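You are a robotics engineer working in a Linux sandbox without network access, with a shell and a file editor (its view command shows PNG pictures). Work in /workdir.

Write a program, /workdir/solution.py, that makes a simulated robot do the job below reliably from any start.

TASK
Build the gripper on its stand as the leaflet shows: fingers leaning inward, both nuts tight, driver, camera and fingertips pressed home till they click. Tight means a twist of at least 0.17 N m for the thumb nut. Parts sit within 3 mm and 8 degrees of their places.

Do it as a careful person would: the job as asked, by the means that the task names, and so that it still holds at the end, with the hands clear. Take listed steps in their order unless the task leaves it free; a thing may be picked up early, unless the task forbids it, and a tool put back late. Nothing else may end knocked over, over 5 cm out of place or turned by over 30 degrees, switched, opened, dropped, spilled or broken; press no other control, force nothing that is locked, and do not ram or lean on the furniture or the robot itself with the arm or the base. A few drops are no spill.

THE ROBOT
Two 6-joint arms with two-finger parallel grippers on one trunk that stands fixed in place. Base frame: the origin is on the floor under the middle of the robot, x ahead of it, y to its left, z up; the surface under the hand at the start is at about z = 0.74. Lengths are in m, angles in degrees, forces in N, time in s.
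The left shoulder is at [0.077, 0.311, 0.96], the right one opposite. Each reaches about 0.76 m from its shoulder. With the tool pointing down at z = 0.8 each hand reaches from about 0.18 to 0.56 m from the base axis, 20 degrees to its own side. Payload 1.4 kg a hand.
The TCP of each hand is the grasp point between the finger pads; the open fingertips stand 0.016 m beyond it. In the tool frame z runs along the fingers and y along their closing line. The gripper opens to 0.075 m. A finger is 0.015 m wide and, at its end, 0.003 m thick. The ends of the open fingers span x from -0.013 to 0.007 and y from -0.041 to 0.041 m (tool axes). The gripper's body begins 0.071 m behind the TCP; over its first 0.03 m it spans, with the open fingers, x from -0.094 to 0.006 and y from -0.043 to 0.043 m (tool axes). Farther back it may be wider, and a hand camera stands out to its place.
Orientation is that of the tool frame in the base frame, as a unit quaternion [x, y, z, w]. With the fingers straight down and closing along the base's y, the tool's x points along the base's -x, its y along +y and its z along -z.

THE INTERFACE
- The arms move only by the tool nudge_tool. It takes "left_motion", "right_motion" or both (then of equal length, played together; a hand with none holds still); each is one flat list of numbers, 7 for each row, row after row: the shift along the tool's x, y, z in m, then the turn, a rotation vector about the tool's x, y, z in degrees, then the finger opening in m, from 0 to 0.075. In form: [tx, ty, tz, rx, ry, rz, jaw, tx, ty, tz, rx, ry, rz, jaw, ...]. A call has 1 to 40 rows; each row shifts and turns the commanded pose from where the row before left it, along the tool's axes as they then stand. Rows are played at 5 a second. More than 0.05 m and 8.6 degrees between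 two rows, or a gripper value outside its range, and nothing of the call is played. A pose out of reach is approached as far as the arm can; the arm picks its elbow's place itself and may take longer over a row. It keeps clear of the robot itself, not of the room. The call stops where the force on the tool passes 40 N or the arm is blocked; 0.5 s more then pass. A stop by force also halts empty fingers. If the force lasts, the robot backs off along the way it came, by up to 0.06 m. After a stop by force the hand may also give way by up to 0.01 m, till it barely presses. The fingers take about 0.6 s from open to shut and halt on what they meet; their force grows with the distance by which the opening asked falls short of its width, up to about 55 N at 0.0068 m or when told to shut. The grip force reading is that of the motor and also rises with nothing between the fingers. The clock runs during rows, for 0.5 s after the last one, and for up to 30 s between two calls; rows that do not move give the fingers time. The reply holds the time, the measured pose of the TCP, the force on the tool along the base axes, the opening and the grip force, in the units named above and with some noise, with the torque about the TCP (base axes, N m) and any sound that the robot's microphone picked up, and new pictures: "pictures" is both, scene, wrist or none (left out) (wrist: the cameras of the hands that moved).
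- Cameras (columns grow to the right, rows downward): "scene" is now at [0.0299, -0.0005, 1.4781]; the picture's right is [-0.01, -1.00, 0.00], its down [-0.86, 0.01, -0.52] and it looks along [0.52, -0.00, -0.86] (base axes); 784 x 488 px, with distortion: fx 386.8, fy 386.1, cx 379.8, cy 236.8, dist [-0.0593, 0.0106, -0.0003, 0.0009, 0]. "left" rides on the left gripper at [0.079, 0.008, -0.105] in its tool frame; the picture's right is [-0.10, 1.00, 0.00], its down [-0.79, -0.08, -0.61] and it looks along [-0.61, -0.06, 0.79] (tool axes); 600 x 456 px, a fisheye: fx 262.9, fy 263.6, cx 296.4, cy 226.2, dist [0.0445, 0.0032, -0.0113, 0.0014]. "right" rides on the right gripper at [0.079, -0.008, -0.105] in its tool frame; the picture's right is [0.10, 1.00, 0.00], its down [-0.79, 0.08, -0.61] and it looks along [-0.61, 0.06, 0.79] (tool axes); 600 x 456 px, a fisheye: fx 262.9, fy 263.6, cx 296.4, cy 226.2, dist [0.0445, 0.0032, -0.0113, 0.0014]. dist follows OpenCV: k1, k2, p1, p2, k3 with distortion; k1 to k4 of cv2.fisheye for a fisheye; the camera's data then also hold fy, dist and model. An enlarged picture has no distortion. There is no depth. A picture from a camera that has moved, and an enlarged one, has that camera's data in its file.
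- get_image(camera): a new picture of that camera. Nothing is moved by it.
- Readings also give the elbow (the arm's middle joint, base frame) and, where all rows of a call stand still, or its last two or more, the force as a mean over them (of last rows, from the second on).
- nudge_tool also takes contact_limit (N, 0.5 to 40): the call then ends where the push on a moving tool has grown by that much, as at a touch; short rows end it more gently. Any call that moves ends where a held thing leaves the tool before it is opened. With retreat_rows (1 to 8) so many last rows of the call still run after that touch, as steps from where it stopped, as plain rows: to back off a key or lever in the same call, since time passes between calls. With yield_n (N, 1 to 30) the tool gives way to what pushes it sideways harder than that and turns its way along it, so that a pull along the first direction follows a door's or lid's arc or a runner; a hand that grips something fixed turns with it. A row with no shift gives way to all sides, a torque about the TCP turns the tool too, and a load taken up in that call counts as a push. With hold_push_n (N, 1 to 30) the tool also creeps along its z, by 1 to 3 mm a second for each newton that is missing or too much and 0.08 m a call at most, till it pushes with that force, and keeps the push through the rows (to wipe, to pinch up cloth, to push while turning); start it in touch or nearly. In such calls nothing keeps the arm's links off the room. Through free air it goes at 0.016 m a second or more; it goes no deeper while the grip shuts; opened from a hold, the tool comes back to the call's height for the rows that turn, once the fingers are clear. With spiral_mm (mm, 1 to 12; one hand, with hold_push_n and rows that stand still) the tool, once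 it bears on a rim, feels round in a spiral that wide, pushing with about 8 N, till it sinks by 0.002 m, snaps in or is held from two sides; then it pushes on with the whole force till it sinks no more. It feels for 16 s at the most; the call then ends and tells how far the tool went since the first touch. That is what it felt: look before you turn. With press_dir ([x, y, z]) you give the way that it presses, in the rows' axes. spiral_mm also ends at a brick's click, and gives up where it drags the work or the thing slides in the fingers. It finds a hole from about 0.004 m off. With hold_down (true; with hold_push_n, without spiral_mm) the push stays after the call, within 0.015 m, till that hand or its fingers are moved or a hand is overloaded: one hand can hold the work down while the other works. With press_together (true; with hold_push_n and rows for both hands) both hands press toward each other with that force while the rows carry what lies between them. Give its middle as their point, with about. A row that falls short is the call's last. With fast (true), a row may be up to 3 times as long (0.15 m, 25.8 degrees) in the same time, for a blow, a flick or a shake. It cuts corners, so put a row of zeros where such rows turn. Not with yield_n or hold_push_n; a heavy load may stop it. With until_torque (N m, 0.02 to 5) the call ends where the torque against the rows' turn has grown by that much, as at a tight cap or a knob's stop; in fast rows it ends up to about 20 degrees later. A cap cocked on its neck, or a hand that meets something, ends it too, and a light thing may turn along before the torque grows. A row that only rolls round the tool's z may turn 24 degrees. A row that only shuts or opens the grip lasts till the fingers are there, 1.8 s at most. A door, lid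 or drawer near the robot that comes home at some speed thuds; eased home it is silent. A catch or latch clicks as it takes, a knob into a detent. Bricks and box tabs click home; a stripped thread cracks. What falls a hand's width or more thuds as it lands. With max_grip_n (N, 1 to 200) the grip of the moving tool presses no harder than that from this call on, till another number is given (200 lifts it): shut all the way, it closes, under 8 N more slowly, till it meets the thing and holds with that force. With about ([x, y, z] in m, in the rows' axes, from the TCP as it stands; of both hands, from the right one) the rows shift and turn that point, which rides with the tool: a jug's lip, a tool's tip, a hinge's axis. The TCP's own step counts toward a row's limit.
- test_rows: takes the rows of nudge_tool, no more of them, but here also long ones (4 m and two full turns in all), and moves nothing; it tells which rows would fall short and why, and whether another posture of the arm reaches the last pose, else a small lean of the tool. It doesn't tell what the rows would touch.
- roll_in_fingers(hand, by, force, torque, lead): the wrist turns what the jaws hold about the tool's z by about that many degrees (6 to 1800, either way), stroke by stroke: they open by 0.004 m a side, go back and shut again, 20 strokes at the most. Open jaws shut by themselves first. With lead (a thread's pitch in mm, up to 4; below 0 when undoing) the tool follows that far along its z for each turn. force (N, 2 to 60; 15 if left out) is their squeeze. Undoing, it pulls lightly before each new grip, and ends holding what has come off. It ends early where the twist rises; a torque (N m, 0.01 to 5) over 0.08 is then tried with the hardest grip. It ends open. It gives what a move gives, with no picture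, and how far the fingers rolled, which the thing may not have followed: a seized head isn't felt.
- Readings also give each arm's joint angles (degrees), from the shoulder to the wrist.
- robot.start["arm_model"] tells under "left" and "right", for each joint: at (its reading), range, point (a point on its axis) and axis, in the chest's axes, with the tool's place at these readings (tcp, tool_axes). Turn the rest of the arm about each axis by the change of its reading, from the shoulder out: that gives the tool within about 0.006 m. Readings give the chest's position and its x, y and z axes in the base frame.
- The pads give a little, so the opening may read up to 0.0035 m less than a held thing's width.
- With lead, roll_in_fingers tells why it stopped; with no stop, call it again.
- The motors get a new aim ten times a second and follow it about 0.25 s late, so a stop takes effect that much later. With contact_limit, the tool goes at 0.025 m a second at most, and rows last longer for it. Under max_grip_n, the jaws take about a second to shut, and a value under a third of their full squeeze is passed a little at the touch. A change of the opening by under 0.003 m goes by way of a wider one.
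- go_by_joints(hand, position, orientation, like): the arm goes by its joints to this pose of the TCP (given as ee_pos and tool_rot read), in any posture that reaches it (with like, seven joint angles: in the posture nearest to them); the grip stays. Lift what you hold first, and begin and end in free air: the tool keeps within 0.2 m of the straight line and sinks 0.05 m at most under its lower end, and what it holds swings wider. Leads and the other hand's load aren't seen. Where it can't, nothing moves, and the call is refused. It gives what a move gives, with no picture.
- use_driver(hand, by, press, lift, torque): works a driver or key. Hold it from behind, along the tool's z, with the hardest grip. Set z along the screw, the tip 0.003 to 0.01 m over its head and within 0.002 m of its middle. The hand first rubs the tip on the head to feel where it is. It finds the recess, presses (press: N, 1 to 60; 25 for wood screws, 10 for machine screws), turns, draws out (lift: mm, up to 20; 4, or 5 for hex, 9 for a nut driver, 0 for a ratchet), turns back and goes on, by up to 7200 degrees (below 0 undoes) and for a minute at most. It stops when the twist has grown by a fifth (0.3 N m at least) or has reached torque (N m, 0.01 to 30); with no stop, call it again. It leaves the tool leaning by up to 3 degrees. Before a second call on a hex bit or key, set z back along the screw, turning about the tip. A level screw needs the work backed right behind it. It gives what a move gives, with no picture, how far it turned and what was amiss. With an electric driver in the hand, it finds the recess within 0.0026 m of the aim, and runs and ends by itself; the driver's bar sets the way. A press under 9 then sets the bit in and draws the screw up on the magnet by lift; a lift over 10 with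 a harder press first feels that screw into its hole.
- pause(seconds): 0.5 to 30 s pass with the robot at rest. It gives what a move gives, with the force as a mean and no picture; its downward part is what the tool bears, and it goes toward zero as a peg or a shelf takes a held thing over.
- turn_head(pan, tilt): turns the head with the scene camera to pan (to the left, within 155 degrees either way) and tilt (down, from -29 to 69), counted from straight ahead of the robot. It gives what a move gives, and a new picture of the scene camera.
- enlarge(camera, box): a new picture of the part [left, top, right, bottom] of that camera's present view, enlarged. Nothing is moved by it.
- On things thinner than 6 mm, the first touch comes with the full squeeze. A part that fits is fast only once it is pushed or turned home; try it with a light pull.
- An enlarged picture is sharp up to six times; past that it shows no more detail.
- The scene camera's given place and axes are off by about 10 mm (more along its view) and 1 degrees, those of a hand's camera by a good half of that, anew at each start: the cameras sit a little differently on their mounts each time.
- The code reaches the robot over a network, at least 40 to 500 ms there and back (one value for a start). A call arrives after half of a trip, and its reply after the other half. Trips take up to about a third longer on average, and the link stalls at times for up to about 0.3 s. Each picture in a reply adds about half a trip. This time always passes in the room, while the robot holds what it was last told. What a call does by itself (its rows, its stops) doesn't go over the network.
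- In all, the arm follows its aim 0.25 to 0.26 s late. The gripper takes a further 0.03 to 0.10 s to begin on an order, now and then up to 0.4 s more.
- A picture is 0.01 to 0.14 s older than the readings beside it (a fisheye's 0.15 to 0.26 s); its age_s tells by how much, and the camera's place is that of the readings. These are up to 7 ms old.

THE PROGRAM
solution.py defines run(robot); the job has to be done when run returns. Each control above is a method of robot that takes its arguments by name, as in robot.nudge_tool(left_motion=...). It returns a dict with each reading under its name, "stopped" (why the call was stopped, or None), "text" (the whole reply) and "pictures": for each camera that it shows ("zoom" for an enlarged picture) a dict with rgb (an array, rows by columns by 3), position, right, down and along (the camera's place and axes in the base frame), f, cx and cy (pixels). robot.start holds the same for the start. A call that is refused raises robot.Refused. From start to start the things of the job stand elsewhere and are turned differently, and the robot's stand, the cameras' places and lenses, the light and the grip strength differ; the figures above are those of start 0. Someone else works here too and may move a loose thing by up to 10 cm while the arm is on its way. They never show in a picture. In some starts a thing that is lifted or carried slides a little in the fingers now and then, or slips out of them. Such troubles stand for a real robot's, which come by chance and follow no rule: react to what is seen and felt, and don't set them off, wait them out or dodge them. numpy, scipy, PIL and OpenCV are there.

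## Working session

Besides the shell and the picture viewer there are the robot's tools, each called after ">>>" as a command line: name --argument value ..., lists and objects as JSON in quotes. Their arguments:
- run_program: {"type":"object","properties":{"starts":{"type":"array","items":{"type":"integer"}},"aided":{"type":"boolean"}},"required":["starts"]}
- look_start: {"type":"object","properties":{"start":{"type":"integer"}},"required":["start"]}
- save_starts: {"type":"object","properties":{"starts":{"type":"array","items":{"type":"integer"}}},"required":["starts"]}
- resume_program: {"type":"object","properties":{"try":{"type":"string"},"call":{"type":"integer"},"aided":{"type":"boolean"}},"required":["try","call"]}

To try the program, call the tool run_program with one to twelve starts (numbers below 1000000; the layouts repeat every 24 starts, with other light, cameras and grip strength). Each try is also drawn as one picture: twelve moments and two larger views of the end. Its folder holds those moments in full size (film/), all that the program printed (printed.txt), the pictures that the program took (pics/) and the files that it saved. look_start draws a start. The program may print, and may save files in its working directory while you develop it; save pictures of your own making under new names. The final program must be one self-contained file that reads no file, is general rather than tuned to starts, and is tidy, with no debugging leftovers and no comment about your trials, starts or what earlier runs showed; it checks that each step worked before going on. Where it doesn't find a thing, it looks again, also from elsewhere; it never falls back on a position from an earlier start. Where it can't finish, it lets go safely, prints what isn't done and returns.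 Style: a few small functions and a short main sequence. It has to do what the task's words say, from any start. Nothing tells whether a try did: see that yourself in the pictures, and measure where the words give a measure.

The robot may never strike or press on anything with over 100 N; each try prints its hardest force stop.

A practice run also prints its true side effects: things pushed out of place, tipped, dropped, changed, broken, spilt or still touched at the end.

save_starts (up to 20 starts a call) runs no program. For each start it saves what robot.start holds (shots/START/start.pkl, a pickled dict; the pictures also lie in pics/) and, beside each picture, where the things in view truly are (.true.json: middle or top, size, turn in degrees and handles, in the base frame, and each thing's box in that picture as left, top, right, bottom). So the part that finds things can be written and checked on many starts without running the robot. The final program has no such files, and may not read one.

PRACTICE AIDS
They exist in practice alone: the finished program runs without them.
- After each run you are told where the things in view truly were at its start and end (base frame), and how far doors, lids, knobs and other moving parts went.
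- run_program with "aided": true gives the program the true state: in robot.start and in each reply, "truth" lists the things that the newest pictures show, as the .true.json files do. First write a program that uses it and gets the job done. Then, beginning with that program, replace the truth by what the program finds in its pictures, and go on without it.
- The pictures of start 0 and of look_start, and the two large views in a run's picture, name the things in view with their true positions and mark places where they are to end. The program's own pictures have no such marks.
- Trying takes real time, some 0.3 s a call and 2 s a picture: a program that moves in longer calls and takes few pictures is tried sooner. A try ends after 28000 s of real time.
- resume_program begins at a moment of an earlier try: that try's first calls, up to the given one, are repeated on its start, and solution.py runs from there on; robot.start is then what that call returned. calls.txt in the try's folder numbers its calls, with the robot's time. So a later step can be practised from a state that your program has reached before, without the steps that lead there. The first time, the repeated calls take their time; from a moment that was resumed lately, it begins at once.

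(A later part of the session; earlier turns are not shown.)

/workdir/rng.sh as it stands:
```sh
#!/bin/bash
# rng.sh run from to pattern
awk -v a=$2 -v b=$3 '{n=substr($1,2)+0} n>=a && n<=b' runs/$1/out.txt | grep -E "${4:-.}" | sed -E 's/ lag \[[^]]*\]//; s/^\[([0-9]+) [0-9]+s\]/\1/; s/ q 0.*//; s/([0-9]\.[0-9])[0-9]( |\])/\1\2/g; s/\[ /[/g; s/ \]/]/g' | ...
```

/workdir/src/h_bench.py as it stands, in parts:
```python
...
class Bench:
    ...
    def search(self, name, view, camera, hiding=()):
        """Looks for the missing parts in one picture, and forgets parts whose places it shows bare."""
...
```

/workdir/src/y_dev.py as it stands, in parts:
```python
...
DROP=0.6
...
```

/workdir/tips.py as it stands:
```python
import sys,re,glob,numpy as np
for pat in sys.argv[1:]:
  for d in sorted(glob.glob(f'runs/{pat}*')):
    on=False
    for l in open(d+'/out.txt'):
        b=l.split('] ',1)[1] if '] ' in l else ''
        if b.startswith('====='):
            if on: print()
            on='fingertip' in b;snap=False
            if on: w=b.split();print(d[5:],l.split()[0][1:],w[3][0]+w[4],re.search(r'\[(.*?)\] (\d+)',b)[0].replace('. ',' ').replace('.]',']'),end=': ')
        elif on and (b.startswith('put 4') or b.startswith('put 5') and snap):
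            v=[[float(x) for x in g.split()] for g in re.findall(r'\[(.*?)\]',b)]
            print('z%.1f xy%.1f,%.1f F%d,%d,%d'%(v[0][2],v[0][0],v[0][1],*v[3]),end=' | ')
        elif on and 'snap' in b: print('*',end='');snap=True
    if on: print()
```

>>> run_program --starts '[14,16,19,22,39,25,29,31,32,34]' --aided true

```text
start 14: the program ran to its end; ended at 2333 s after 813 calls; force stops 2, the hardest at 46 N; side effects: none; picture: runs/029_start14/film.png
truly, at the start (base frame, m): gear motor middle [0.38, 0.124, 0.772], turned 174.0 degrees; guide channel middle [0.512, 0.445, 0.748], turned 85.0 degrees; pinion middle [0.326, 0.165, 0.751], turned -132.0 degrees; slotted cover middle [0.317, -0.324, 0.744], turned 74.0 degrees; toothed slider middle [0.319, 0.285, 0.757], turned 109.0 degrees; gripper finger middle [0.373, -0.195, 0.774], turned 81.0 degrees; toothed slider middle [0.403, 0.539, 0.757], turned -15.0 degrees; gripper finger middle [0.525, -0.168, 0.774], turned 84.0 degrees; motor driver middle [0.311, -0.021, 0.756], turned -86.0 degrees; thumb nut middle [0.592, -0.202, 0.747], turned 15.0 degrees; rubber fingertip middle [0.458, -0.066, 0.753], turned 146.0 degrees; thumb nut middle [0.568, 0.08, 0.747], turned -21.0 degrees; rubber fingertip middle [0.391, -0.255, 0.753], turned 23.0 degrees; palm camera middle [0.454, 0.259, 0.754], turned -45.0 degrees
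truly, at the end (base frame, m): gear motor middle [0.485, 0.051, 0.798], turned 110.0 degrees; guide channel middle [0.485, 0.05, 0.818], turned -90.0 degrees; pinion middle [0.485, 0.05, 0.826], turned -31.0 degrees; slotted cover middle [0.485, 0.05, 0.83], turned 90.0 degrees; toothed slider middle [0.485, 0.068, 0.833], turned 89.0 degrees; gripper finger middle [0.486, 0.081, 0.87], turned 89.0 degrees; toothed slider middle [0.485, 0.032, 0.833], turned -90.0 degrees; gripper finger middle [0.486, 0.019, 0.87], turned -90.0 degrees; motor driver middle [0.485, 0.087, 0.783], turned -90.0 degrees; thumb nut middle [0.485, -0.016, 0.841], turned 61.0 degrees; rubber fingertip middle [0.485, 0.07, 0.903], turned 87.0 degrees; thumb nut middle [0.485, 0.116, 0.841], turned -59.0 degrees; rubber fingertip middle [0.486, 0.029, 0.903], turned 90.0 degrees; palm camera middle [0.439, 0.05, 0.799], turned -91.0 degrees
trouble: the nut slipped out of the fingers
trouble: the finger slipped out of the fingers
trouble: the grip missed the finger
trouble: the grip missed the finger
trouble: the grip missed the finger
trouble: the grip missed the finger
trouble: stopped in row 9 (right hand): the force on the tool passed its limit at 43 N (the readings are from after the stop); the commanded pose is now the measured one
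trouble: stopped in row 9 (right hand): the force on the tool passed its limit at 46 N (the readings are from after the stop); the commanded pose is now the measured one
The gripper is built.

start 16: the program ran to its end; ended at 2189 s after 761 calls; force stops 2, the hardest at 43 N; side effects: none; picture: runs/029_start16/film.png
truly, at the start (base frame, m): gear motor middle [0.541, 0.453, 0.772], turned 91.0 degrees; guide channel middle [0.336, 0.371, 0.748], turned -86.0 degrees; pinion middle [0.501, -0.126, 0.751], turned 89.0 degrees; slotted cover middle [0.408, -0.463, 0.744], turned -48.0 degrees; toothed slider middle [0.287, 0.001, 0.757], turned 1.0 degrees; gripper finger middle [0.526, -0.23, 0.774], turned 157.0 degrees; toothed slider middle [0.334, 0.121, 0.757], turned 22.0 degrees; gripper finger middle [0.691, -0.311, 0.774], turned -34.0 degrees; motor driver middle [0.577, 0.042, 0.756], turned -39.0 degrees; thumb nut middle [0.307, -0.149, 0.747], turned 110.0 degrees; rubber fingertip middle [0.613, 0.151, 0.753], turned 177.0 degrees; thumb nut middle [0.556, -0.306, 0.747], turned 10.0 degrees; rubber fingertip middle [0.351, -0.156, 0.753], turned -91.0 degrees; palm camera middle [0.361, -0.013, 0.754], turned 29.0 degrees
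truly, at the end (base frame, m): gear motor middle [0.485, 0.0, 0.798], turned 16.0 degrees; guide channel middle [0.485, 0.0, 0.818], turned 90.0 degrees; pinion middle [0.486, 0.0, 0.826], turned 43.0 degrees; slotted cover middle [0.485, 0.0, 0.83], turned 90.0 degrees; toothed slider middle [0.485, -0.017, 0.833], turned -91.0 degrees; gripper finger middle [0.485, -0.03, 0.87], turned -91.0 degrees; gripper finger middle [0.486, 0.03, 0.87], turned 89.0 degrees; motor driver middle [0.485, 0.037, 0.783], turned -90.0 degrees; thumb nut middle [0.485, 0.066, 0.841], turned 84.0 degrees; rubber fingertip middle [0.486, 0.02, 0.903], turned 89.0 degrees; thumb nut middle [0.485, -0.066, 0.841], turned 54.0 degrees; rubber fingertip middle [0.485, -0.02, 0.903], turned -92.0 degrees; palm camera middle [0.439, 0.0, 0.799], turned -90.0 degrees
trouble: the nut slipped out of the fingers
trouble: the arm fell short of its way
trouble: the camera is not where it was
trouble: the camera slipped out of the fingers
trouble: stopped in row 9 (right hand): the force on the tool passed its limit at 43 N (the readings are from after the stop); the commanded pose is now the measured one
trouble: stopped in row 9 (right hand): the force on the tool passed its limit at 42 N (the readings are from after the stop); the commanded pose is now the measured one
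The gripper is built.

start 19: the program ran to its end; ended at 2078 s after 709 calls; force stops 0; side effects: none; picture: runs/029_start19/film.png
truly, at the start (base frame, m): gear motor middle [0.468, -0.275, 0.772], turned -162.0 degrees; guide channel middle [0.441, 0.099, 0.748], turned -90.0 degrees; pinion middle [0.554, 0.174, 0.751], turned -115.0 degrees; slotted cover middle [0.337, -0.17, 0.744], turned 123.0 degrees; toothed slider middle [0.337, 0.004, 0.757], turned 154.0 degrees; gripper finger middle [0.625, -0.264, 0.774], turned -25.0 degrees; toothed slider middle [0.336, 0.119, 0.757], turned -169.0 degrees; gripper finger middle [0.512, -0.413, 0.774], turned -26.0 degrees; motor driver middle [0.586, -0.206, 0.756], turned 69.0 degrees; thumb nut middle [0.525, -0.281, 0.747], turned 126.0 degrees; rubber fingertip middle [0.577, 0.049, 0.753], turned 54.0 degrees; thumb nut middle [0.446, -0.444, 0.747], turned 82.0 degrees; rubber fingertip middle [0.413, -0.294, 0.753], turned -156.0 degrees; palm camera middle [0.46, 0.283, 0.754], turned -111.0 degrees
truly, at the end (base frame, m): gear motor middle [0.485, -0.1, 0.798], turned 142.0 degrees; guide channel middle [0.485, -0.1, 0.818], turned -90.0 degrees; pinion middle [0.485, -0.099, 0.826], turned -98.0 degrees; slotted cover middle [0.485, -0.1, 0.83], turned 90.0 degrees; toothed slider middle [0.485, -0.117, 0.833], turned -91.0 degrees; gripper finger middle [0.486, -0.069, 0.87], turned 90.0 degrees; gripper finger middle [0.484, -0.13, 0.87], turned -91.0 degrees; motor driver middle [0.485, -0.063, 0.783], turned 90.0 degrees; thumb nut middle [0.485, -0.166, 0.841], turned -109.0 degrees; rubber fingertip middle [0.486, -0.079, 0.903], turned 90.0 degrees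; thumb nut middle [0.485, -0.034, 0.841], turned 98.0 degrees; rubber fingertip middle [0.484, -0.12, 0.903], turned -91.0 degrees; palm camera middle [0.439, -0.1, 0.799], turned -90.0 degrees
The gripper is built.

start 22: the program ran to its end; ended at 2736 s after 817 calls; force stops 1, the hardest at 40 N; side effects: none; picture: runs/029_start22/film.png
truly, at the start (base frame, m): gear motor middle [0.365, -0.12, 0.772], turned 166.0 degrees; guide channel middle [0.397, 0.36, 0.748], turned 6.0 degrees; pinion middle [0.561, 0.122, 0.751], turned -134.0 degrees; slotted cover middle [0.471, -0.422, 0.744], turned -88.0 degrees; toothed slider middle [0.609, 0.06, 0.757], turned -171.0 degrees; gripper finger middle [0.592, -0.011, 0.774], turned 174.0 degrees; toothed slider middle [0.435, 0.117, 0.757], turned -105.0 degrees; gripper finger middle [0.548, -0.208, 0.774], turned -103.0 degrees; motor driver middle [0.461, -0.188, 0.756], turned -56.0 degrees; thumb nut middle [0.267, 0.063, 0.747], turned -116.0 degrees; rubber fingertip middle [0.354, -0.403, 0.753], turned 28.0 degrees; thumb nut middle [0.653, -0.029, 0.747], turned 19.0 degrees; rubber fingertip middle [0.287, -0.174, 0.753], turned 154.0 degrees; palm camera middle [0.629, 0.121, 0.754], turned 175.0 degrees
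truly, at the end (base frame, m): gear motor middle [0.485, -0.051, 0.798], turned -132.0 degrees; guide channel middle [0.485, -0.051, 0.818], turned -90.0 degrees; pinion middle [0.485, -0.051, 0.826], turned -136.0 degrees; slotted cover middle [0.485, -0.05, 0.83], turned 90.0 degrees; gripper finger middle [0.485, -0.082, 0.87], turned -89.0 degrees; toothed slider middle [0.485, -0.069, 0.833], turned -89.0 degrees; gripper finger middle [0.486, -0.02, 0.87], turned 90.0 degrees; motor driver middle [0.485, -0.013, 0.783], turned 90.0 degrees; thumb nut middle [0.485, -0.116, 0.841], turned 82.0 degrees; rubber fingertip middle [0.484, -0.071, 0.904], turned 91.0 degrees; thumb nut middle [0.485, 0.016, 0.841], turned -110.0 degrees; rubber fingertip middle [0.486, -0.03, 0.903], turned 90.0 degrees; palm camera middle [0.439, -0.05, 0.799], turned 90.0 degrees
trouble: the motor slipped out of the fingers
trouble: the pinion is not where it was
trouble: the finger slipped out of the fingers
trouble: the grip missed the finger
trouble: the finger slipped out of the fingers
trouble: the grip missed the finger
trouble: the grip missed the finger
trouble: the finger is not where it was
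trouble: the grip missed the finger
trouble: stopped in row 1 (right hand): the force on the tool passed its limit at 40 N (the readings are from after the stop); the commanded pose is now the measured one
The gripper is built.

start 39: the program ran to its end; ended at 456 s after 152 calls; force stops 0; side effects: none; picture: runs/029_start39/film.png
truly, at the start (base frame, m): gear motor middle [0.409, 0.206, 0.772], turned 122.0 degrees; guide channel middle [0.326, 0.416, 0.748], turned -35.0 degrees; pinion middle [0.494, 0.203, 0.751], turned -78.0 degrees; slotted cover middle [0.343, -0.245, 0.744], turned 168.0 degrees; toothed slider middle [0.333, 0.048, 0.757], turned 178.0 degrees; gripper finger middle [0.532, -0.335, 0.774], turned -23.0 degrees; toothed slider middle [0.547, 0.427, 0.757], turned 155.0 degrees; gripper finger middle [0.433, -0.161, 0.774], turned 39.0 degrees; motor driver middle [0.346, 0.125, 0.756], turned -16.0 degrees; thumb nut middle [0.618, 0.066, 0.747], turned -71.0 degrees; rubber fingertip middle [0.306, -0.04, 0.753], turned -80.0 degrees; thumb nut middle [0.555, -0.403, 0.747], turned -60.0 degrees; rubber fingertip middle [0.483, -0.095, 0.753], turned 56.0 degrees; palm camera middle [0.463, 0.272, 0.754], turned 114.0 degrees
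truly, at the end (base frame, m): gear motor middle [0.485, 0.05, 0.798], turned 63.0 degrees; guide channel middle [0.485, 0.05, 0.818], turned -90.0 degrees; pinion middle [0.61, 0.199, 0.75], turned -128.0 degrees; slotted cover middle [0.343, -0.245, 0.744], turned 168.0 degrees; toothed slider middle [0.333, 0.048, 0.757], turned 178.0 degrees; gripper finger middle [0.532, -0.335, 0.774], turned -23.0 degrees; toothed slider middle [0.547, 0.427, 0.757], turned 155.0 degrees; gripper finger middle [0.433, -0.161, 0.774], turned 39.0 degrees; motor driver middle [0.485, 0.087, 0.783], turned -90.0 degrees; thumb nut middle [0.618, 0.066, 0.747], turned -71.0 degrees; rubber fingertip middle [0.306, -0.04, 0.753], turned -80.0 degrees; thumb nut middle [0.555, -0.403, 0.747], turned -60.0 degrees; rubber fingertip middle [0.483, -0.095, 0.753], turned 56.0 degrees; palm camera middle [0.463, 0.272, 0.754], turned 114.0 degrees
trouble: the pinion is not where it was
trouble: the pinion slipped out of the fingers
trouble: the hand does not get round the pinion
trouble: the hand does not get round the pinion
trouble: no pinion is in sight and within reach
trouble: no pinion is in sight and within reach
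trouble: no pinion is in sight and within reach
trouble: no pinion is in sight and within reach
Given up, as no pinion is in sight and within reach. Not done: pinion, slider, slider, cover, nut, nut, finger, finger, fingertip, fingertip, camera, centring.

start 25: the program ran to its end; ended at 1886 s after 635 calls; force stops 0; side effects: none; picture: runs/029_start25/film.png
truly, at the start (base frame, m): gear motor middle [0.283, -0.109, 0.772], turned 78.0 degrees; guide channel middle [0.357, 0.362, 0.748], turned -84.0 degrees; pinion middle [0.464, 0.331, 0.751], turned 48.0 degrees; slotted cover middle [0.412, -0.341, 0.744], turned 61.0 degrees; toothed slider middle [0.682, 0.269, 0.757], turned 47.0 degrees; gripper finger middle [0.686, -0.333, 0.774], turned -10.0 degrees; toothed slider middle [0.515, 0.388, 0.757], turned 180.0 degrees; gripper finger middle [0.357, -0.224, 0.774], turned -143.0 degrees; motor driver middle [0.455, 0.182, 0.756], turned -112.0 degrees; thumb nut middle [0.611, -0.337, 0.747], turned -82.0 degrees; rubber fingertip middle [0.454, 0.126, 0.753], turned 155.0 degrees; thumb nut middle [0.35, -0.149, 0.747], turned 140.0 degrees; rubber fingertip middle [0.442, -0.224, 0.753], turned -178.0 degrees; palm camera middle [0.4, 0.174, 0.754], turned 80.0 degrees; leaflet middle [0.67, -0.065, 0.873], turned -91.0 degrees
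truly, at the end (base frame, m): gear motor middle [0.485, -0.05, 0.798], turned 34.0 degrees; guide channel middle [0.485, -0.05, 0.818], turned 90.0 degrees; pinion middle [0.485, -0.05, 0.826], turned -63.0 degrees; slotted cover middle [0.485, -0.05, 0.83], turned -90.0 degrees; gripper finger middle [0.486, -0.019, 0.87], turned 89.0 degrees; toothed slider middle [0.485, -0.068, 0.833], turned -91.0 degrees; gripper finger middle [0.484, -0.081, 0.87], turned -91.0 degrees; motor driver middle [0.485, -0.013, 0.783], turned 90.0 degrees; thumb nut middle [0.485, 0.016, 0.841], turned -66.0 degrees; rubber fingertip middle [0.486, -0.029, 0.903], turned 88.0 degrees; thumb nut middle [0.485, -0.116, 0.841], turned 9.0 degrees; rubber fingertip middle [0.484, -0.07, 0.903], turned 88.0 degrees; palm camera middle [0.439, -0.05, 0.799], turned 90.0 degrees
trouble: the cover slipped out of the fingers
The gripper is built.

start 29: the program ran to its end; ended at 2179 s after 675 calls; force stops 0; side effects: none; picture: runs/029_start29/film.png
truly, at the start (base frame, m): gear motor middle [0.63, 0.209, 0.772], turned -32.0 degrees; guide channel middle [0.35, 0.177, 0.748], turned 63.0 degrees; pinion middle [0.519, 0.13, 0.751], turned -3.0 degrees; slotted cover middle [0.329, -0.403, 0.744], turned -116.0 degrees; toothed slider middle [0.254, -0.025, 0.757], turned -13.0 degrees; gripper finger middle [0.446, -0.412, 0.774], turned 132.0 degrees; toothed slider middle [0.427, 0.356, 0.757], turned -80.0 degrees; gripper finger middle [0.542, -0.154, 0.774], turned 31.0 degrees; motor driver middle [0.557, -0.219, 0.756], turned 85.0 degrees; thumb nut middle [0.392, -0.517, 0.747], turned -48.0 degrees; rubber fingertip middle [0.402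, 0.034, 0.753], turned 33.0 degrees; thumb nut middle [0.316, 0.055, 0.747], turned 137.0 degrees; rubber fingertip middle [0.533, -0.305, 0.753], turned 17.0 degrees; palm camera middle [0.537, -0.069, 0.754], turned -144.0 degrees
truly, at the end (base frame, m): gear motor middle [0.435, -0.1, 0.798], turned -94.0 degrees; guide channel middle [0.435, -0.1, 0.818], turned 90.0 degrees; pinion middle [0.435, -0.1, 0.826], turned -100.0 degrees; slotted cover middle [0.435, -0.101, 0.83], turned -90.0 degrees; toothed slider middle [0.435, -0.118, 0.833], turned -91.0 degrees; gripper finger middle [0.435, -0.131, 0.87], turned -91.0 degrees; gripper finger middle [0.436, -0.069, 0.87], turned 88.0 degrees; motor driver middle [0.435, -0.063, 0.783], turned -90.0 degrees; thumb nut middle [0.435, -0.034, 0.841], turned -75.0 degrees; rubber fingertip middle [0.436, -0.079, 0.903], turned 88.0 degrees; thumb nut middle [0.435, -0.166, 0.841], turned 94.0 degrees; rubber fingertip middle [0.435, -0.12, 0.903], turned 88.0 degrees; palm camera middle [0.389, -0.1, 0.799], turned -91.0 degrees
trouble: the hand does not get round the fingertip
The gripper is built.

start 31: the program ran to its end; ended at 520 s after 169 calls; force stops 0; side effects: none; picture: runs/029_start31/film.png
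truly, at the start (base frame, m): gear motor middle [0.553, -0.027, 0.772], turned -155.0 degrees; guide channel middle [0.283, 0.405, 0.748], turned -65.0 degrees; pinion middle [0.584, 0.165, 0.751], turned 81.0 degrees; slotted cover middle [0.378, -0.437, 0.744], turned -50.0 degrees; toothed slider middle [0.253, 0.031, 0.757], turned 73.0 degrees; gripper finger middle [0.282, -0.217, 0.774], turned 76.0 degrees; toothed slider middle [0.417, 0.349, 0.757], turned -159.0 degrees; gripper finger middle [0.334, -0.256, 0.774], turned 144.0 degrees; motor driver middle [0.321, 0.155, 0.756], turned -131.0 degrees; thumb nut middle [0.322, 0.023, 0.747], turned -102.0 degrees; rubber fingertip middle [0.236, -0.097, 0.753], turned 76.0 degrees; thumb nut middle [0.415, 0.09, 0.747], turned -67.0 degrees; rubber fingertip middle [0.298, -0.076, 0.753], turned 180.0 degrees; palm camera middle [0.39, 0.142, 0.754], turned -144.0 degrees
truly, at the end (base frame, m): gear motor middle [0.435, -0.05, 0.798], turned -129.0 degrees; guide channel middle [0.435, -0.05, 0.818], turned 90.0 degrees; pinion middle [0.647, 0.164, 0.75], turned 92.0 degrees; slotted cover middle [0.378, -0.437, 0.744], turned -50.0 degrees; toothed slider middle [0.253, 0.031, 0.757], turned 73.0 degrees; gripper finger middle [0.282, -0.217, 0.774], turned 76.0 degrees; toothed slider middle [0.417, 0.349, 0.757], turned -159.0 degrees; gripper finger middle [0.334, -0.256, 0.774], turned 144.0 degrees; motor driver middle [0.435, -0.013, 0.783], turned 90.0 degrees; thumb nut middle [0.322, 0.023, 0.747], turned -102.0 degrees; rubber fingertip middle [0.236, -0.097, 0.753], turned 76.0 degrees; thumb nut middle [0.415, 0.09, 0.747], turned -67.0 degrees; rubber fingertip middle [0.298,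 -0.076, 0.753], turned 180.0 degrees; palm camera middle [0.39, 0.142, 0.754], turned -144.0 degrees
trouble: the pinion slipped out of the fingers
trouble: no pinion is in sight and within reach
trouble: no pinion is in sight and within reach
trouble: no pinion is in sight and within reach
trouble: no pinion is in sight and within reach
trouble: no pinion is in sight and within reach
trouble: no pinion is in sight and within reach
trouble: no pinion is in sight and within reach
Given up, as no pinion is in sight and within reach. Not done: pinion, slider, slider, cover, nut, nut, finger, finger, fingertip, fingertip, camera, centring.

start 32: the program ran to its end; ended at 1764 s after 652 calls; force stops 1, the hardest at 40 N; side effects: none; picture: runs/029_start32/film.png
truly, at the start (base frame, m): gear motor middle [0.538, 0.316, 0.772], turned -111.0 degrees; guide channel middle [0.376, 0.284, 0.748], turned -21.0 degrees; pinion middle [0.595, 0.053, 0.751], turned -94.0 degrees; slotted cover middle [0.311, -0.4, 0.744], turned 98.0 degrees; toothed slider middle [0.371, 0.123, 0.757], turned 18.0 degrees; gripper finger middle [0.512, -0.304, 0.774], turned 172.0 degrees; toothed slider middle [0.292, 0.401, 0.757], turned -95.0 degrees; gripper finger middle [0.332, -0.219, 0.774], turned 145.0 degrees; motor driver middle [0.664, 0.132, 0.756], turned -32.0 degrees; thumb nut middle [0.526, -0.233, 0.747], turned -167.0 degrees; rubber fingertip middle [0.391, -0.461, 0.753], turned -46.0 degrees; thumb nut middle [0.586, -0.085, 0.747], turned -137.0 degrees; rubber fingertip middle [0.605, -0.198, 0.753], turned -110.0 degrees; palm camera middle [0.478, 0.173, 0.754], turned -104.0 degrees
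truly, at the end (base frame, m): gear motor middle [0.485, -0.05, 0.798], turned -97.0 degrees; guide channel middle [0.485, -0.05, 0.818], turned -90.0 degrees; pinion middle [0.486, -0.05, 0.826], turned -93.0 degrees; slotted cover middle [0.485, -0.05, 0.83], turned -90.0 degrees; toothed slider middle [0.486, -0.067, 0.833], turned -90.0 degrees; gripper finger middle [0.486, -0.081, 0.87], turned -90.0 degrees; gripper finger middle [0.486, -0.02, 0.87], turned 91.0 degrees; motor driver middle [0.485, -0.013, 0.783], turned -90.0 degrees; thumb nut middle [0.485, -0.116, 0.841], turned 169.0 degrees; rubber fingertip middle [0.486, -0.072, 0.903], turned -90.0 degrees; thumb nut middle [0.485, 0.016, 0.841], turned 174.0 degrees; rubber fingertip middle [0.486, -0.03, 0.903], turned -91.0 degrees; palm camera middle [0.439, -0.05, 0.799], turned -90.0 degrees
trouble: stopped in row 3 (right hand): the force on the tool passed its limit at 40 N (the readings are from after the stop); the commanded pose is now the measured one
The gripper is built.

start 34: the program ran to its end; ended at 1071 s after 376 calls; force stops 0; side effects: none; picture: runs/029_start34/film.png
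truly, at the start (base frame, m): gear motor middle [0.339, 0.053, 0.772], turned -79.0 degrees; guide channel middle [0.342, 0.196, 0.748], turned -87.0 degrees; pinion middle [0.275, 0.063, 0.751], turned -54.0 degrees; slotted cover middle [0.324, -0.096, 0.744], turned 64.0 degrees; toothed slider middle [0.421, 0.157, 0.757], turned -9.0 degrees; gripper finger middle [0.511, -0.375, 0.774], turned -124.0 degrees; toothed slider middle [0.431, 0.376, 0.757], turned 57.0 degrees; gripper finger middle [0.334, -0.437, 0.774], turned 97.0 degrees; motor driver middle [0.33, 0.324, 0.756], turned -29.0 degrees; thumb nut middle [0.611, -0.033, 0.747], turned 67.0 degrees; rubber fingertip middle [0.563, -0.293, 0.753], turned 64.0 degrees; thumb nut middle [0.434, -0.236, 0.747], turned 42.0 degrees; rubber fingertip middle [0.298, -0.238, 0.753], turned -142.0 degrees; palm camera middle [0.52, 0.101, 0.754], turned 16.0 degrees
truly, at the end (base frame, m): gear motor middle [0.485, -0.1, 0.798], turned -35.0 degrees; guide channel middle [0.485, -0.1, 0.818], turned -90.0 degrees; pinion middle [0.485, -0.1, 0.826], turned 14.0 degrees; slotted cover middle [0.486, -0.1, 0.83], turned 90.0 degrees; toothed slider middle [0.485, -0.116, 0.833], turned -90.0 degrees; gripper finger middle [0.511, -0.375, 0.774], turned -124.0 degrees; toothed slider middle [0.486, -0.083, 0.833], turned 90.0 degrees; gripper finger middle [0.334, -0.437, 0.774], turned 97.0 degrees; motor driver middle [0.485, -0.063, 0.783], turned -90.0 degrees; thumb nut middle [0.485, -0.166, 0.841], turned 44.0 degrees; rubber fingertip middle [0.563, -0.293, 0.753], turned 64.0 degrees; thumb nut middle [0.438, -0.203, 0.753], turned -37.0 degrees; rubber fingertip middle [0.298, -0.238,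 0.753], turned -142.0 degrees; palm camera middle [0.52, 0.101, 0.754], turned 16.0 degrees
trouble: the channel slipped out of the fingers
trouble: the slider slipped out of the fingers
trouble: the nut slipped out of the fingers
trouble: no nut is in sight and within reach
trouble: no nut is in sight and within reach
trouble: no nut is in sight and within reach
trouble: no nut is in sight and within reach
trouble: no nut is in sight and within reach
trouble: no nut is in sight and within reach
trouble: no nut is in sight and within reach
trouble: no nut is in sight and within reach
Given up, as no nut is in sight and within reach. Not done: nut, finger, finger, fingertip, fingertip, camera, centring.
```

```bash
cd /workdir && python tips.py 029 | cut -c10-230 | sed 's/ F-\?[0-9]*,-\?[0-9]*,/ F/g; s/xy//g'
```

```text
14 666 r38 [ 0 0 14] 15: z7.9 7.1,0.4 F0 | z5.6 1.5,0.6 F3 | z4.5 0.8,-0.1 F5 | z3.7 0.7,-0.2 F5 | z1.4 0.7,0.1 F7 | *z-1.2 0.1,0.5 F14 | 
14 700 r26 [ 0 0 14] 15: 
14 712 r50 [ 0 0 14] 15: z6.1 1.5,-1.2 F4 | z5.2 1.0,-2.5 F6 | z5.0 0.3,-2.9 F9 | z5.5 -1.0,-2.7 F8 | z5.0 -0.4,-1.9 F11 | z4.2 -0.4,-1.5 F15 | *z-0.2 -1.3,-0.6 F16 | 
16 517 r30 [ 0 0 14] 15: z5.0 3.8,0.9 F6 | z4.6 3.2,1.2 F6 | z3.6 1.5,-0.1 F7 | z3.3 0.8,-0.2 F4 | *z-0.0 -0.5,-0.0 F8 | 
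16 558 l38 [ 0 0 14] 21: z8.6 3.7,-1.6 F-2 | z4.8 2.0,-2.8 F4 | z4.2 0.9,-2.1 F7 | z4.2 1.6,-3.7 F6 | z3.8 1.6,-2.7 F8 | z2.9 1.1,-1.9 F11 | *z-1.3 -1.4,1.7 F11 | 
19 580 r22 [ 0 0 14] 15: z8.6 1.6,1.2 F1 | z4.3 1.6,1.1 F5 | z2.7 2.1,0.8 F9 | *z-0.8 0.7,-0.3 F9 | 
19 611 l30 [ 0 0 14] 15: 
19 623 r26 [ 0 0 14] 15: z6.3 -0.6,-1.4 F2 | z6.0 0.8,-2.3 F5 | z4.3 0.8,-1.9 F8 | z2.2 -0.1,-1.0 F9 | *z-0.1 -0.7,-0.3 F14 | 
22 706 r26 [ 0 0 14] 15: z6.4 1.6,0.7 F0 | z3.8 2.2,0.8 F7 | z3.0 2.2,0.6 F9 | *z0.2 1.2,0.3 F7 | 
22 736 r26 [ 0 0 14] 15: z3.8 1.7,-2.4 F6 | z3.2 1.1,-2.2 F0 | z2.7 0.7,-1.2 F1 | z2.4 0.3,-1.1 F8 | z-0.3 -0.9,-1.2 F9 | *z-3.0 -0.7,-0.5 F14 | 
25 545 r22 [ 0 0 14] 15: z9.5 1.6,-0.3 F0 | z5.6 0.6,-0.2 F0 | z3.5 1.6,0.8 F7 | z2.6 1.5,0.7 F9 | *z-0.9 0.4,0.6 F8 | 
25 576 r30 [ 0 0 14] 15: z6.3 0.5,-0.5 F4 | z4.4 0.7,-1.1 F7 | z3.7 0.6,-1.6 F7 | z3.4 -0.0,-1.6 F8 | z1.2 -1.0,-1.5 F10 | *z-1.3 -1.2,-0.3 F16 | 
29 477 r10 [ 0 0 14] 21: z4.7 0.8,1.0 F3 | z3.8 0.7,0.6 F7 | z3.8 0.7,0.5 F7 | z2.7 0.6,-0.0 F4 | *z-0.6 0.1,-0.1 F7 | 
29 511 r18 [ 0 0 14] 15: 
29 523 r10 [ 0 0 14] 21: z7.6 -1.0,-1.6 F4 | z7.8 0.2,-0.7 F1 | z6.2 -0.1,-0.6 F3 | z4.0 -0.7,-1.1 F6 | z3.6 -0.6,-1.4 F6 | *z0.6 -1.1,-1.0 F9 | 
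32 529 r22 [ 0 0 14] 15: z6.8 1.3,0.3 F3 | z4.8 1.6,0.5 F5 | z3.8 1.9,0.8 F4 | z2.1 1.1,1.2 F8 | *z-0.3 0.2,-0.3 F6 | 
32 561 r26 [ 0 0 14] 15: z6.5 0.7,-1.2 F5 | z6.2 0.6,-1.3 F2 | z4.4 -1.4,-1.2 F3 | z4.4 -1.3,-1.2 F9 | z3.7 -0.9,-2.3 F9 | z3.2 -0.8,-1.7 F7 | z1.1 -1.1,-1.6 F8 | *z-1.5 
```

```bash
cd /workdir && cat > ev.sh <<'EOF'
#!/bin/bash
# ev.sh runpattern : notable events only
for d in runs/$1*; do echo "${d#runs/}: $(grep -E "\] (! (DROP|identify|down)|TROUBLE|=====)" $d/out.txt | sed -E 's/^\[([0-9]+) [0-9]+s\] /\1 /; s/===== ([a-z]+) True (.)[a-z]* ([0-9]+).*/=\1 \2\3/; s/TROUBLE //; s/\(the readings.*//; s/the force on the tool passed its limit at//; s/! //; s/the //g; s/ out of fingers//; s/ is in sight and within reach//; s/identify [a-z]* /id /; s/([0-9]{2})\.[0-9]+/\1/g; s/\(\[[^]]*\], /(/' | awk '/^[0-9]+ =/{l=$0;next} {if(l)print l; l=""; print}' | uniq -f1 | tr '\n' ';')"; done
EOF
chmod +x ev.sh; ./ev.sh 029 | cut -c1-1300
```

```text
029_start14: 192 =nut r22;197 DROP nut;198 nut slipped;205 id 0.78 [ 599 -196 747. ] [0. 0. 1.] (0);486 =finger r10;490 DROP finger;491 finger slipped;498 id 0.92 [ 381 -147 748] [-0.92 0. -0.38] (112);501 =finger l72;507 grip missed finger;512 =finger r18;516 down finger [ 462. -123.] 0;554 =finger l72;559 grip missed finger;565 =finger r120;570 grip missed finger;575 =finger r144;580 grip missed finger;585 =finger r96;589 down finger [ 405. -142.] 112;595 id 0.93 [ 380 -118. 748] [-0.92 0. -0.38] (112);598 =finger r72;603 stopped in row 9 (right hand):  43 N ;609 =finger r66;614 down finger [ 339. -403.] 12;623 id 0.39 [ 351 -409 748] [-0.92 0. -0.38] (82);627 =finger r54;632 down finger [ 421. -435.] 2;638 id 0.85 [ 419 -441 773] [0. 0. 1.] (0);700 =fingertip r26;706 stopped in row 9 (right hand):  46 N ;
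029_start16: 200 =nut r18;205 DROP nut;206 nut slipped;213 id 0.76 [ 308 -153 747. ] [0. 0. 1.] (0);216 =nut r18;325 arm fell short of its way;605 =camera l38;606 camera is not where it was;612 id 0.88 [333 -92 754] [0. 0. 1.] (0);615 =camera r38;619 DROP camera;620 camera slipped;628 id 0.97 [ 350 -122 751. ] [0. 1. 0.] (90);631 =camera r48;637 stopped in row 9 (right hand):  43 N ;643 =camera r48;649 stopped in row 9 (right hand):  42 N ;655 =camera r102;660 down camera [ 293. -132.] 90;666 id 0.83 [ 299 -117 751. ] [0. 1. 0.] (90);669 =camera l42;674 down camera [380. 400.] 0;681 id 0.85 [380 399 754] [0. 0. 1.] (0);
029_start19: 611 =fingertip l30;615 down fingertip [460. 40.] 0;
029_start22: 44 =motor r18;50 motor slipped;58 id 0.78 [ 366 -111 772. ] [0. 0. 1.] (0);126 =pinion l26;131 down pinion [380. 80.] 0;136 =pinion r0;138 pinion is not where it was;144 id 0.86 [403 138 751. ] [0. 0. 1.] (0);537 =finger r22;541 DROP finger;542 finger slipped;550 id 0.86 [ 541 -209 751] [0.99 0. 0.15] (82);553 =finger r78;557 grip missed finger;562 =finger r96;567 DROP finger;568 finger slipped;576 id 0.85 [ 559 -232 751] [ 0. 1. -0.09] (95);601 =finger r120;605 grip missed finger;610 =finger r102;615 grip missed finger;620 =finger r84;621 finger is not where it was;627 id 0.92 [ 566 -240 751] [ 0. 1. -0.09] (95);630 =finger r108;634 grip missed finger;639 =finger r66;645 down finger [299. 115.] 5;653 id 0.85 [303 118 773] [0. 0. 1.] (0);656 =finger r30;661 stopped in row 1 (right hand):  40 N ;771 =camera l38;776 down camera [500. 120.] 0;
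029_start25: 170 =cover r22;175 cover slipped;183 id 0.97 [ 407 -349 743] [0. 0. 1.] (0);
029_start29: 511 =fingertip r18;518 hand does not get round fingertip;561 =camera r22;568 down camera [420. 80.] 0;
029_start31: 104 =pinion l22;109 DROP pinion;110 pinion slipped;138 id 0.32 [637 153 749] [-0.76 0.55 -0.34] (112);138 no pinion;
029_start32: 561 =fingertip r26;589 stopped in row 3 (right hand):  40 N ;
029_start34: 60 =channel r30;66 channel slipped;74 id 0.84 [336 189 747 ] [0. 0. 1.] (0);115 =slider r34;120 DROP slider;121 slider slipped;128 id 0.90 [396 180 757 ] [0. 0. 1.] (0);232 =nut r10;236 DROP nut;237 nut slipped;245 =nut r46;355 no nut;
029_start39: 99 =pinion l0;101 pinion is not where it was;107 id 0.84 [557 175 751. ] [0. 0. 1.] (0);107 =pinion l18;111 DROP pinion;112 pinion slipped;119 id 0.84 [613 173 751. ] [ 0. 0. -1.] (180);119 =pinion l150;126 hand does not get round pinion;129 =pinion l150;136 hand does not get round pinion;142 id 0.36 [618 193 749] [-0.76 0.55 -0.34] (112);142 no pinion;148 id 0.63 [612 192 749] [-0.76 0.55 -0.34] (112);148 no pinion;
```

```bash
cd /workdir && cat > rw.py <<'EOF'
import sys,re
run,a,b=sys.argv[1],int(sys.argv[2]),int(sys.argv[3])
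for l in open(f'runs/{run}/raw.txt'):
    n=int(l.split()[0])
    if a<=n<=b and 'enlarge' not in l[:20] and 'turn_head' not in l[:20]:
        h='left' if 'left' in l[:45] else 'right'
        g=lambda k:(re.search(h+'_'+k+r': ([^|]*) \|',l) or [0,''])[1].replace(', ',' ')
        print(n,l.split()[1][:5],re.search(r'\{.*?\}',l)[0][2:22].replace("_motion'",'')[:10],g('ee_pos'),'F',g('ft_force'),'T',g('wrist_torque'),g('width'),g('joint angles'))
EOF
python rw.py 029_start14 703 707; echo; python rw.py 029_start32 584 590; echo;python rw.py 029_start22 658 661;echo; python rw.py 029_start16 636 637; python rw.py 029_start14 602 603; W=130 ./rng.sh 029_start32 584 596 "put|>>|SEAT|held"
```

```text
703 nudge right: 9,  [0.4542 -0.0582 0.7737] F [-11.0 -16.9 23.9] T [1.86 -0.4 0.44] 0.0309 [30.3 39.9 0.0 102.3 10.1 81.0 -21.3]
704 nudge right: 9,  [0.4533 -0.0577 0.7717] F [-7.4 -16.0 30.5] T [2.36 -0.39 0.54] 0.0309 [30.3 40.2 0.0 102.3 10.1 80.9 -21.5]
705 nudge right: 9,  [0.4515 -0.0582 0.768] F [-6.2 -18.4 32.0] T [2.63 -0.34 0.58] 0.0309 [30.6 40.5 0.0 102.6 9.7 81.5 -21.1]
706 nudge right: 9,  [0.4544 -0.0581 0.7743] F [-6.8 -10.9 14.6] T [1.23 -0.22 0.21] 0.0309 [30.2 39.7 0.0 102.5 9.9 80.9 -21.5]
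707 nudge right: 10} [0.452 -0.0581 0.8089] F [0.3 -0.3 -4.0] T [0.03 -0.08 0.01] 0.0312 [30.5 35.3 0.0 100.4 17.1 81.1 -21.6]

585 nudge right: 3} [0.4848 -0.0243 0.9186] F [-7.7 -5.3 3.0] T [-0.01 -0.03 -0.04] 0.0142 [33.9 41.0 0.0 63.7 52.2 100.9 33.0]
587 nudge right: 3} [0.4845 -0.0235 0.9179] F [-4.4 -3.3 9.0] T [-0.03 0.03 -0.02] 0.0142 [34.0 41.2 0.0 63.4 52.4 100.9 33.0]
589 nudge right: 3} [0.4863 -0.0236 0.9192] F [7.0 4.2 5.7] T [-0.09 0.11 -0.03] 0.0142 [34.0 41.7 0.0 62.2 53.2 101.2 32.9]
590 nudge right: 3} [0.486 -0.0248 0.9182] F [4.3 4.1 9.7] T [-0.1 0.09 -0.09] 0.0142 [33.6 40.8 0.0 64.1 51.6 100.5 32.6]

658 nudge right: 10, [0.3049 0.1279 0.8493] F [2.2 0.1 1.8] T [0.03 0.06 0.11] 0.0239 [54.9 47.7 0.0 67.5 55.4 60.2 -76.0]
659 nudge right: 9,  [0.3013 0.1325 0.8173] F [0.7 -0.9 2.0] T [-0.02 0.08 0.1] 0.0239 [55.6 49.8 0.0 71.2 49.0 60.5 -75.4]
660 nudge right: 9,  [0.3011 0.1313 0.8128] F [-2.6 -4.2 2.3] T [-0.03 0.08 0.08] 0.0239 [55.8 50.4 0.0 71.1 49.1 60.9 -75.9]
661 nudge right: 1,  [0.3023 0.1334 0.8148] F [2.9 3.0 1.4] T [-0.05 0.01 -0.01] 0.0106 [55.7 50.2 0.0 71.1 48.6 60.7 -75.7]

636 nudge right: 9,  [0.3498 -0.1321 0.7607] F [-2.7 -7.2 30.5] T [-2.64 -2.24 -0.79] 0.0598 [6.2 53.2 0.0 102.4 44.0 50.0 58.3]
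637 nudge right: 9,  [0.3523 -0.1319 0.7663] F [0.0 -1.9 16.3] T [-1.27 -0.93 -0.12] 0.0598 [6.1 52.4 0.0 102.3 44.4 49.6 58.4]
602 nudge right: 9,  [0.3613 -0.106 0.7655] F [-9.3 -5.0 32.9] T [2.68 2.53 0.98] 0.0357 [56.4 45.4 0.0 115.7 22.0 132.1 -80.7]
603 nudge right: 9,  [0.3625 -0.1044 0.7684] F [-4.1 1.0 14.4] T [1.2 1.07 0.35] 0.0363 [56.3 44.6 0.0 115.7 22.2 131.6 -81.2]
584 held firm 0.9 [0. 0.0 -0.0] [-0.0 0.0 0.0] -0.1 54.15
584 put 4 [0.5 -1.3 6.1] [-1.0 -0.1 -0.8] b 45 F [-8.5 -5.8 2.]
585 put 5 [-1.4 -1.5 3.9] [-0.9 0. -0.7] b 46 F [-7.7 -5.3 3.]
586 held firm 0.9 [0.0 -0.0 0.] [-0.0 0.0 -0.0] -0.1 56.80
586 put 4 [-1.4 -1.2 4.3] [-1.0 -0.0 -0.7] b 46 F [-7.7 -5.3 3.]
587 put 5 [-1.2 -0.4 3.6] [-0.9 0.1 -0.7] b 46 F [-4.4 -3.3 9.]
588 held firm 0.9 [0.0 0. 0.] [0.0 0.0 -0.0] -0.0 53.35
588 put 4 [-1.3 -1.1 4.3] [-1.0 0.1 -0.7] b 46 F [-4.4 -3.3 9.]
589 >> nudge_tool ['stopped in row 3 (right hand): the force on the tool passed its limit at 40 N (the readings are from after the
590 put 5 [-0.5 -2.8 4.3] [-0.8 -0.3 -0.5] b 46 F [4.3 4.1 9.7]
591 held firm 0.9 [0.2 0.0 0.1] [-0.0 0.0 0.0] -0.4 52.80
591 put 4 [-0.9 -2.3 3.6] [-0.6 -0.1 -0.4] b 46 F [4.3 4.1 9.7]
592 put 5 [-0.7 -1.7 3.1] [-0.4 0.3 -0.3] b 45 F [-1.9 -0.4 7.3]
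593 held firm 0.9 [0.0 -0. -0.0] [-0. 0.0 -0.0] -0.4 52.35
593 put 4 [-0.7 -1.7 3.1] [-0.4 0.3 -0.3] b 45 F [-1.9 -0.4 7.3]
594 put 5 [-1.7 0.5 0.9] [-0.3 0.4 -0.0] b 46 F [-2.2 -2.1 8.4]
595 held firm 0.9 [0.0 0.0 -0.0] [-0. -0.0 0.] -0.5 55.90
595 put 4 [-1.0 -1.6 1.1] [-0.6 0.4 -0.5] b 46 F [-2.2 -2.1 8.4]
596 >> nudge_tool ['heard: snap']
596 put 5 [-1.1 0.7 -1.4] [-0.6 0.7 -0.3] b 45 F [2.4 1.3 14.3]
```

```bash
cd /workdir && W=110 ./rng.sh 029_start14 700 705 "=====|pick"; W=110 ./rng.sh 029_start16 631 636 "=====|pick"; W=110 ./rng.sh 029_start14 598 602 "=====|pick"; W=110 ./rng.sh 029_start29 511 518 "=====|pick"; for r in 14 22; do grep -E "===== finger |hold|missed" runs/029_start$r/out.txt | grep -B2 missed | grep -v "missed\|^--" | sed -E 's/^\[([0-9]+) [0-9]+s\]/\1/; s/([0-9]\.[0-9])[0-9]/\1/g' | paste - - | cut -c1-140; done
```

```text
700 ===== fingertip True right 26 [0. 0. 14.] 15.0 0.3 skew 0.00
701 pick 0 [-1.9 0.9 41.7] [0.0 0.3 2.0] b 83 F [-3.3 -2.4 3.1]
702 pick 1 [0.5 -0.6 4.8] [0.8 -0.1 0.2] b 85 F [-1.2 -5.7 12.5]
703 pick 1 [2.4 -0.6 5.8] [0.5 -0.6 -0.3] b 85 F [-11. -16.9 23.9]
704 pick 1 [2.3 -0.5 5.6] [0.6 -0.5 0.1] b 85 F [-7.4 -16. 30.5]
705 pick 1 [2.1 -1.0 5.7] [0.2 -0.5 -0.3] b 85 F [-6.2 -18.4 32.]
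631 ===== camera True right 48 [0. 0. 20.] 44.0 3.9 skew 0.00
632 pick 0 [-1.6 3.6 41.7] [0.2 -0.5 0.8] b 88 F [-4.5 -0.5 2.7]
633 pick 1 [-0.8 -1.7 7.9] [0.8 1. -0.6] b 87 F [-5.7 -3.1 15.5]
634 pick 1 [0.6 0.7 6.3] [0.5 0.4 -0.4] b 87 F [-3.1 -7.4 25.3]
635 pick 1 [0.4 0.3 7.1] [0.8 0.6 -0.3] b 86 F [-3.4 -7.5 29.3]
636 pick 1 [0.4 0.3 7.2] [0.7 0.7 -0.3] b 86 F [-2.7 -7.2 30.5]
598 ===== finger True right 72 [-6. 0. 42.] 20.6 5.1 skew 0.00
600 pick 0 [0.8 -1.2 38.] [1.1 0.1 0.2] b 100 F [0.7 -0.6 2.]
601 pick 1 [0.1 3.2 14.4] [-2.9 1.4 0.4] b 99 F [-5.9 -0.8 24.6]
602 pick 1 [-1.5 -0.0 6.5] [-0.2 0.3 -0.0] b 100 F [-9.3 -5. 32.9]
511 ===== fingertip True right 18 [0. 0. 14.] 15.0 1.8 skew 0.00
512 pick 0 [-1.2 -0.3 31.5] [0.1 0.5 1.1] b 46 F [-1.9 -2.9 1.9]
513 pick 1 [-0.9 0.4 4.4] [-0.4 -0.0 0.3] b 50 F [-3.9 -4.8 6.2]
514 pick 1 [-0.2 -2.2 4.2] [-1.3 -0.0 0.1] b 50 F [2.2 7.4 13.9]
515 pick 1 [-0.1 -0.9 4.5] [-0.5 0.2 0.7] b 49 F [-2.6 1.6 17.5]
516 pick 1 [0.4 -1.1 4.5] [-0.6 -0.0 0.3] b 49 F [-2.2 4.7 20.4]
517 pick 1 [0.6 -1.2 4.3] [-0.7 -0.0 0.4] b 49 F [-4.5 3.8 24.4]
518 pick 1 [1.4 -0.8 4.7] [-0.3 -0.5 0.1] b 50 F [-1.4 7.1 27.]
501 ===== finger True left 72 [-2. 0. 32.] 21.2 7.6 skew 0.0	506 hold [ 2.3 0.0 0.3 -0.1 0.6 0.1] 3.4
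554 ===== finger True left 72 [-2. 0. 32.] 21.2 7.6 skew 0.0	558 hold [ 2.5 -0.0 -0.1 -0.2 0.7 -0.2 ] 3.4
565 ===== finger True right 120 [-2. 0. 32.] 21.2 0.0 skew 0.0	569 hold [ 0.0 0.0 -0.5 -0.2 -0.2 0.4] 2.8
575 ===== finger True right 144 [-2. 0. 32.] 21.2 0.9 skew 0.0	579 hold [ 0.0 -0.0 0.7 0.1 0.0 0.0] 3.4
553 ===== finger True right 78 [-2. 0. 32.] 21.2 0.0 skew 0.0	556 hold [ 0.1 0.2 -2.1 0.2 0.2 0.0] 3.6
601 ===== finger True right 120 [-12. 0. 63.5] 8.0 0.8 skew 0.0	604 hold [ 0.5 -0.0 -1.8 0.1 -0.6 -0.0] 4.3
610 ===== finger True right 102 [-12. 0. 63.5] 8.0 0.9 skew 0.0	614 hold [ 0.3 -1.4 -2. -0.0 -0.0 -0.0] 4.9
630 ===== finger True right 108 [-12. 0. 63.5] 8.0 1.7 skew 0.0	633 hold [-0.7 -0.8 -0.7 0.1 -0.0 1.6] 4.0
```

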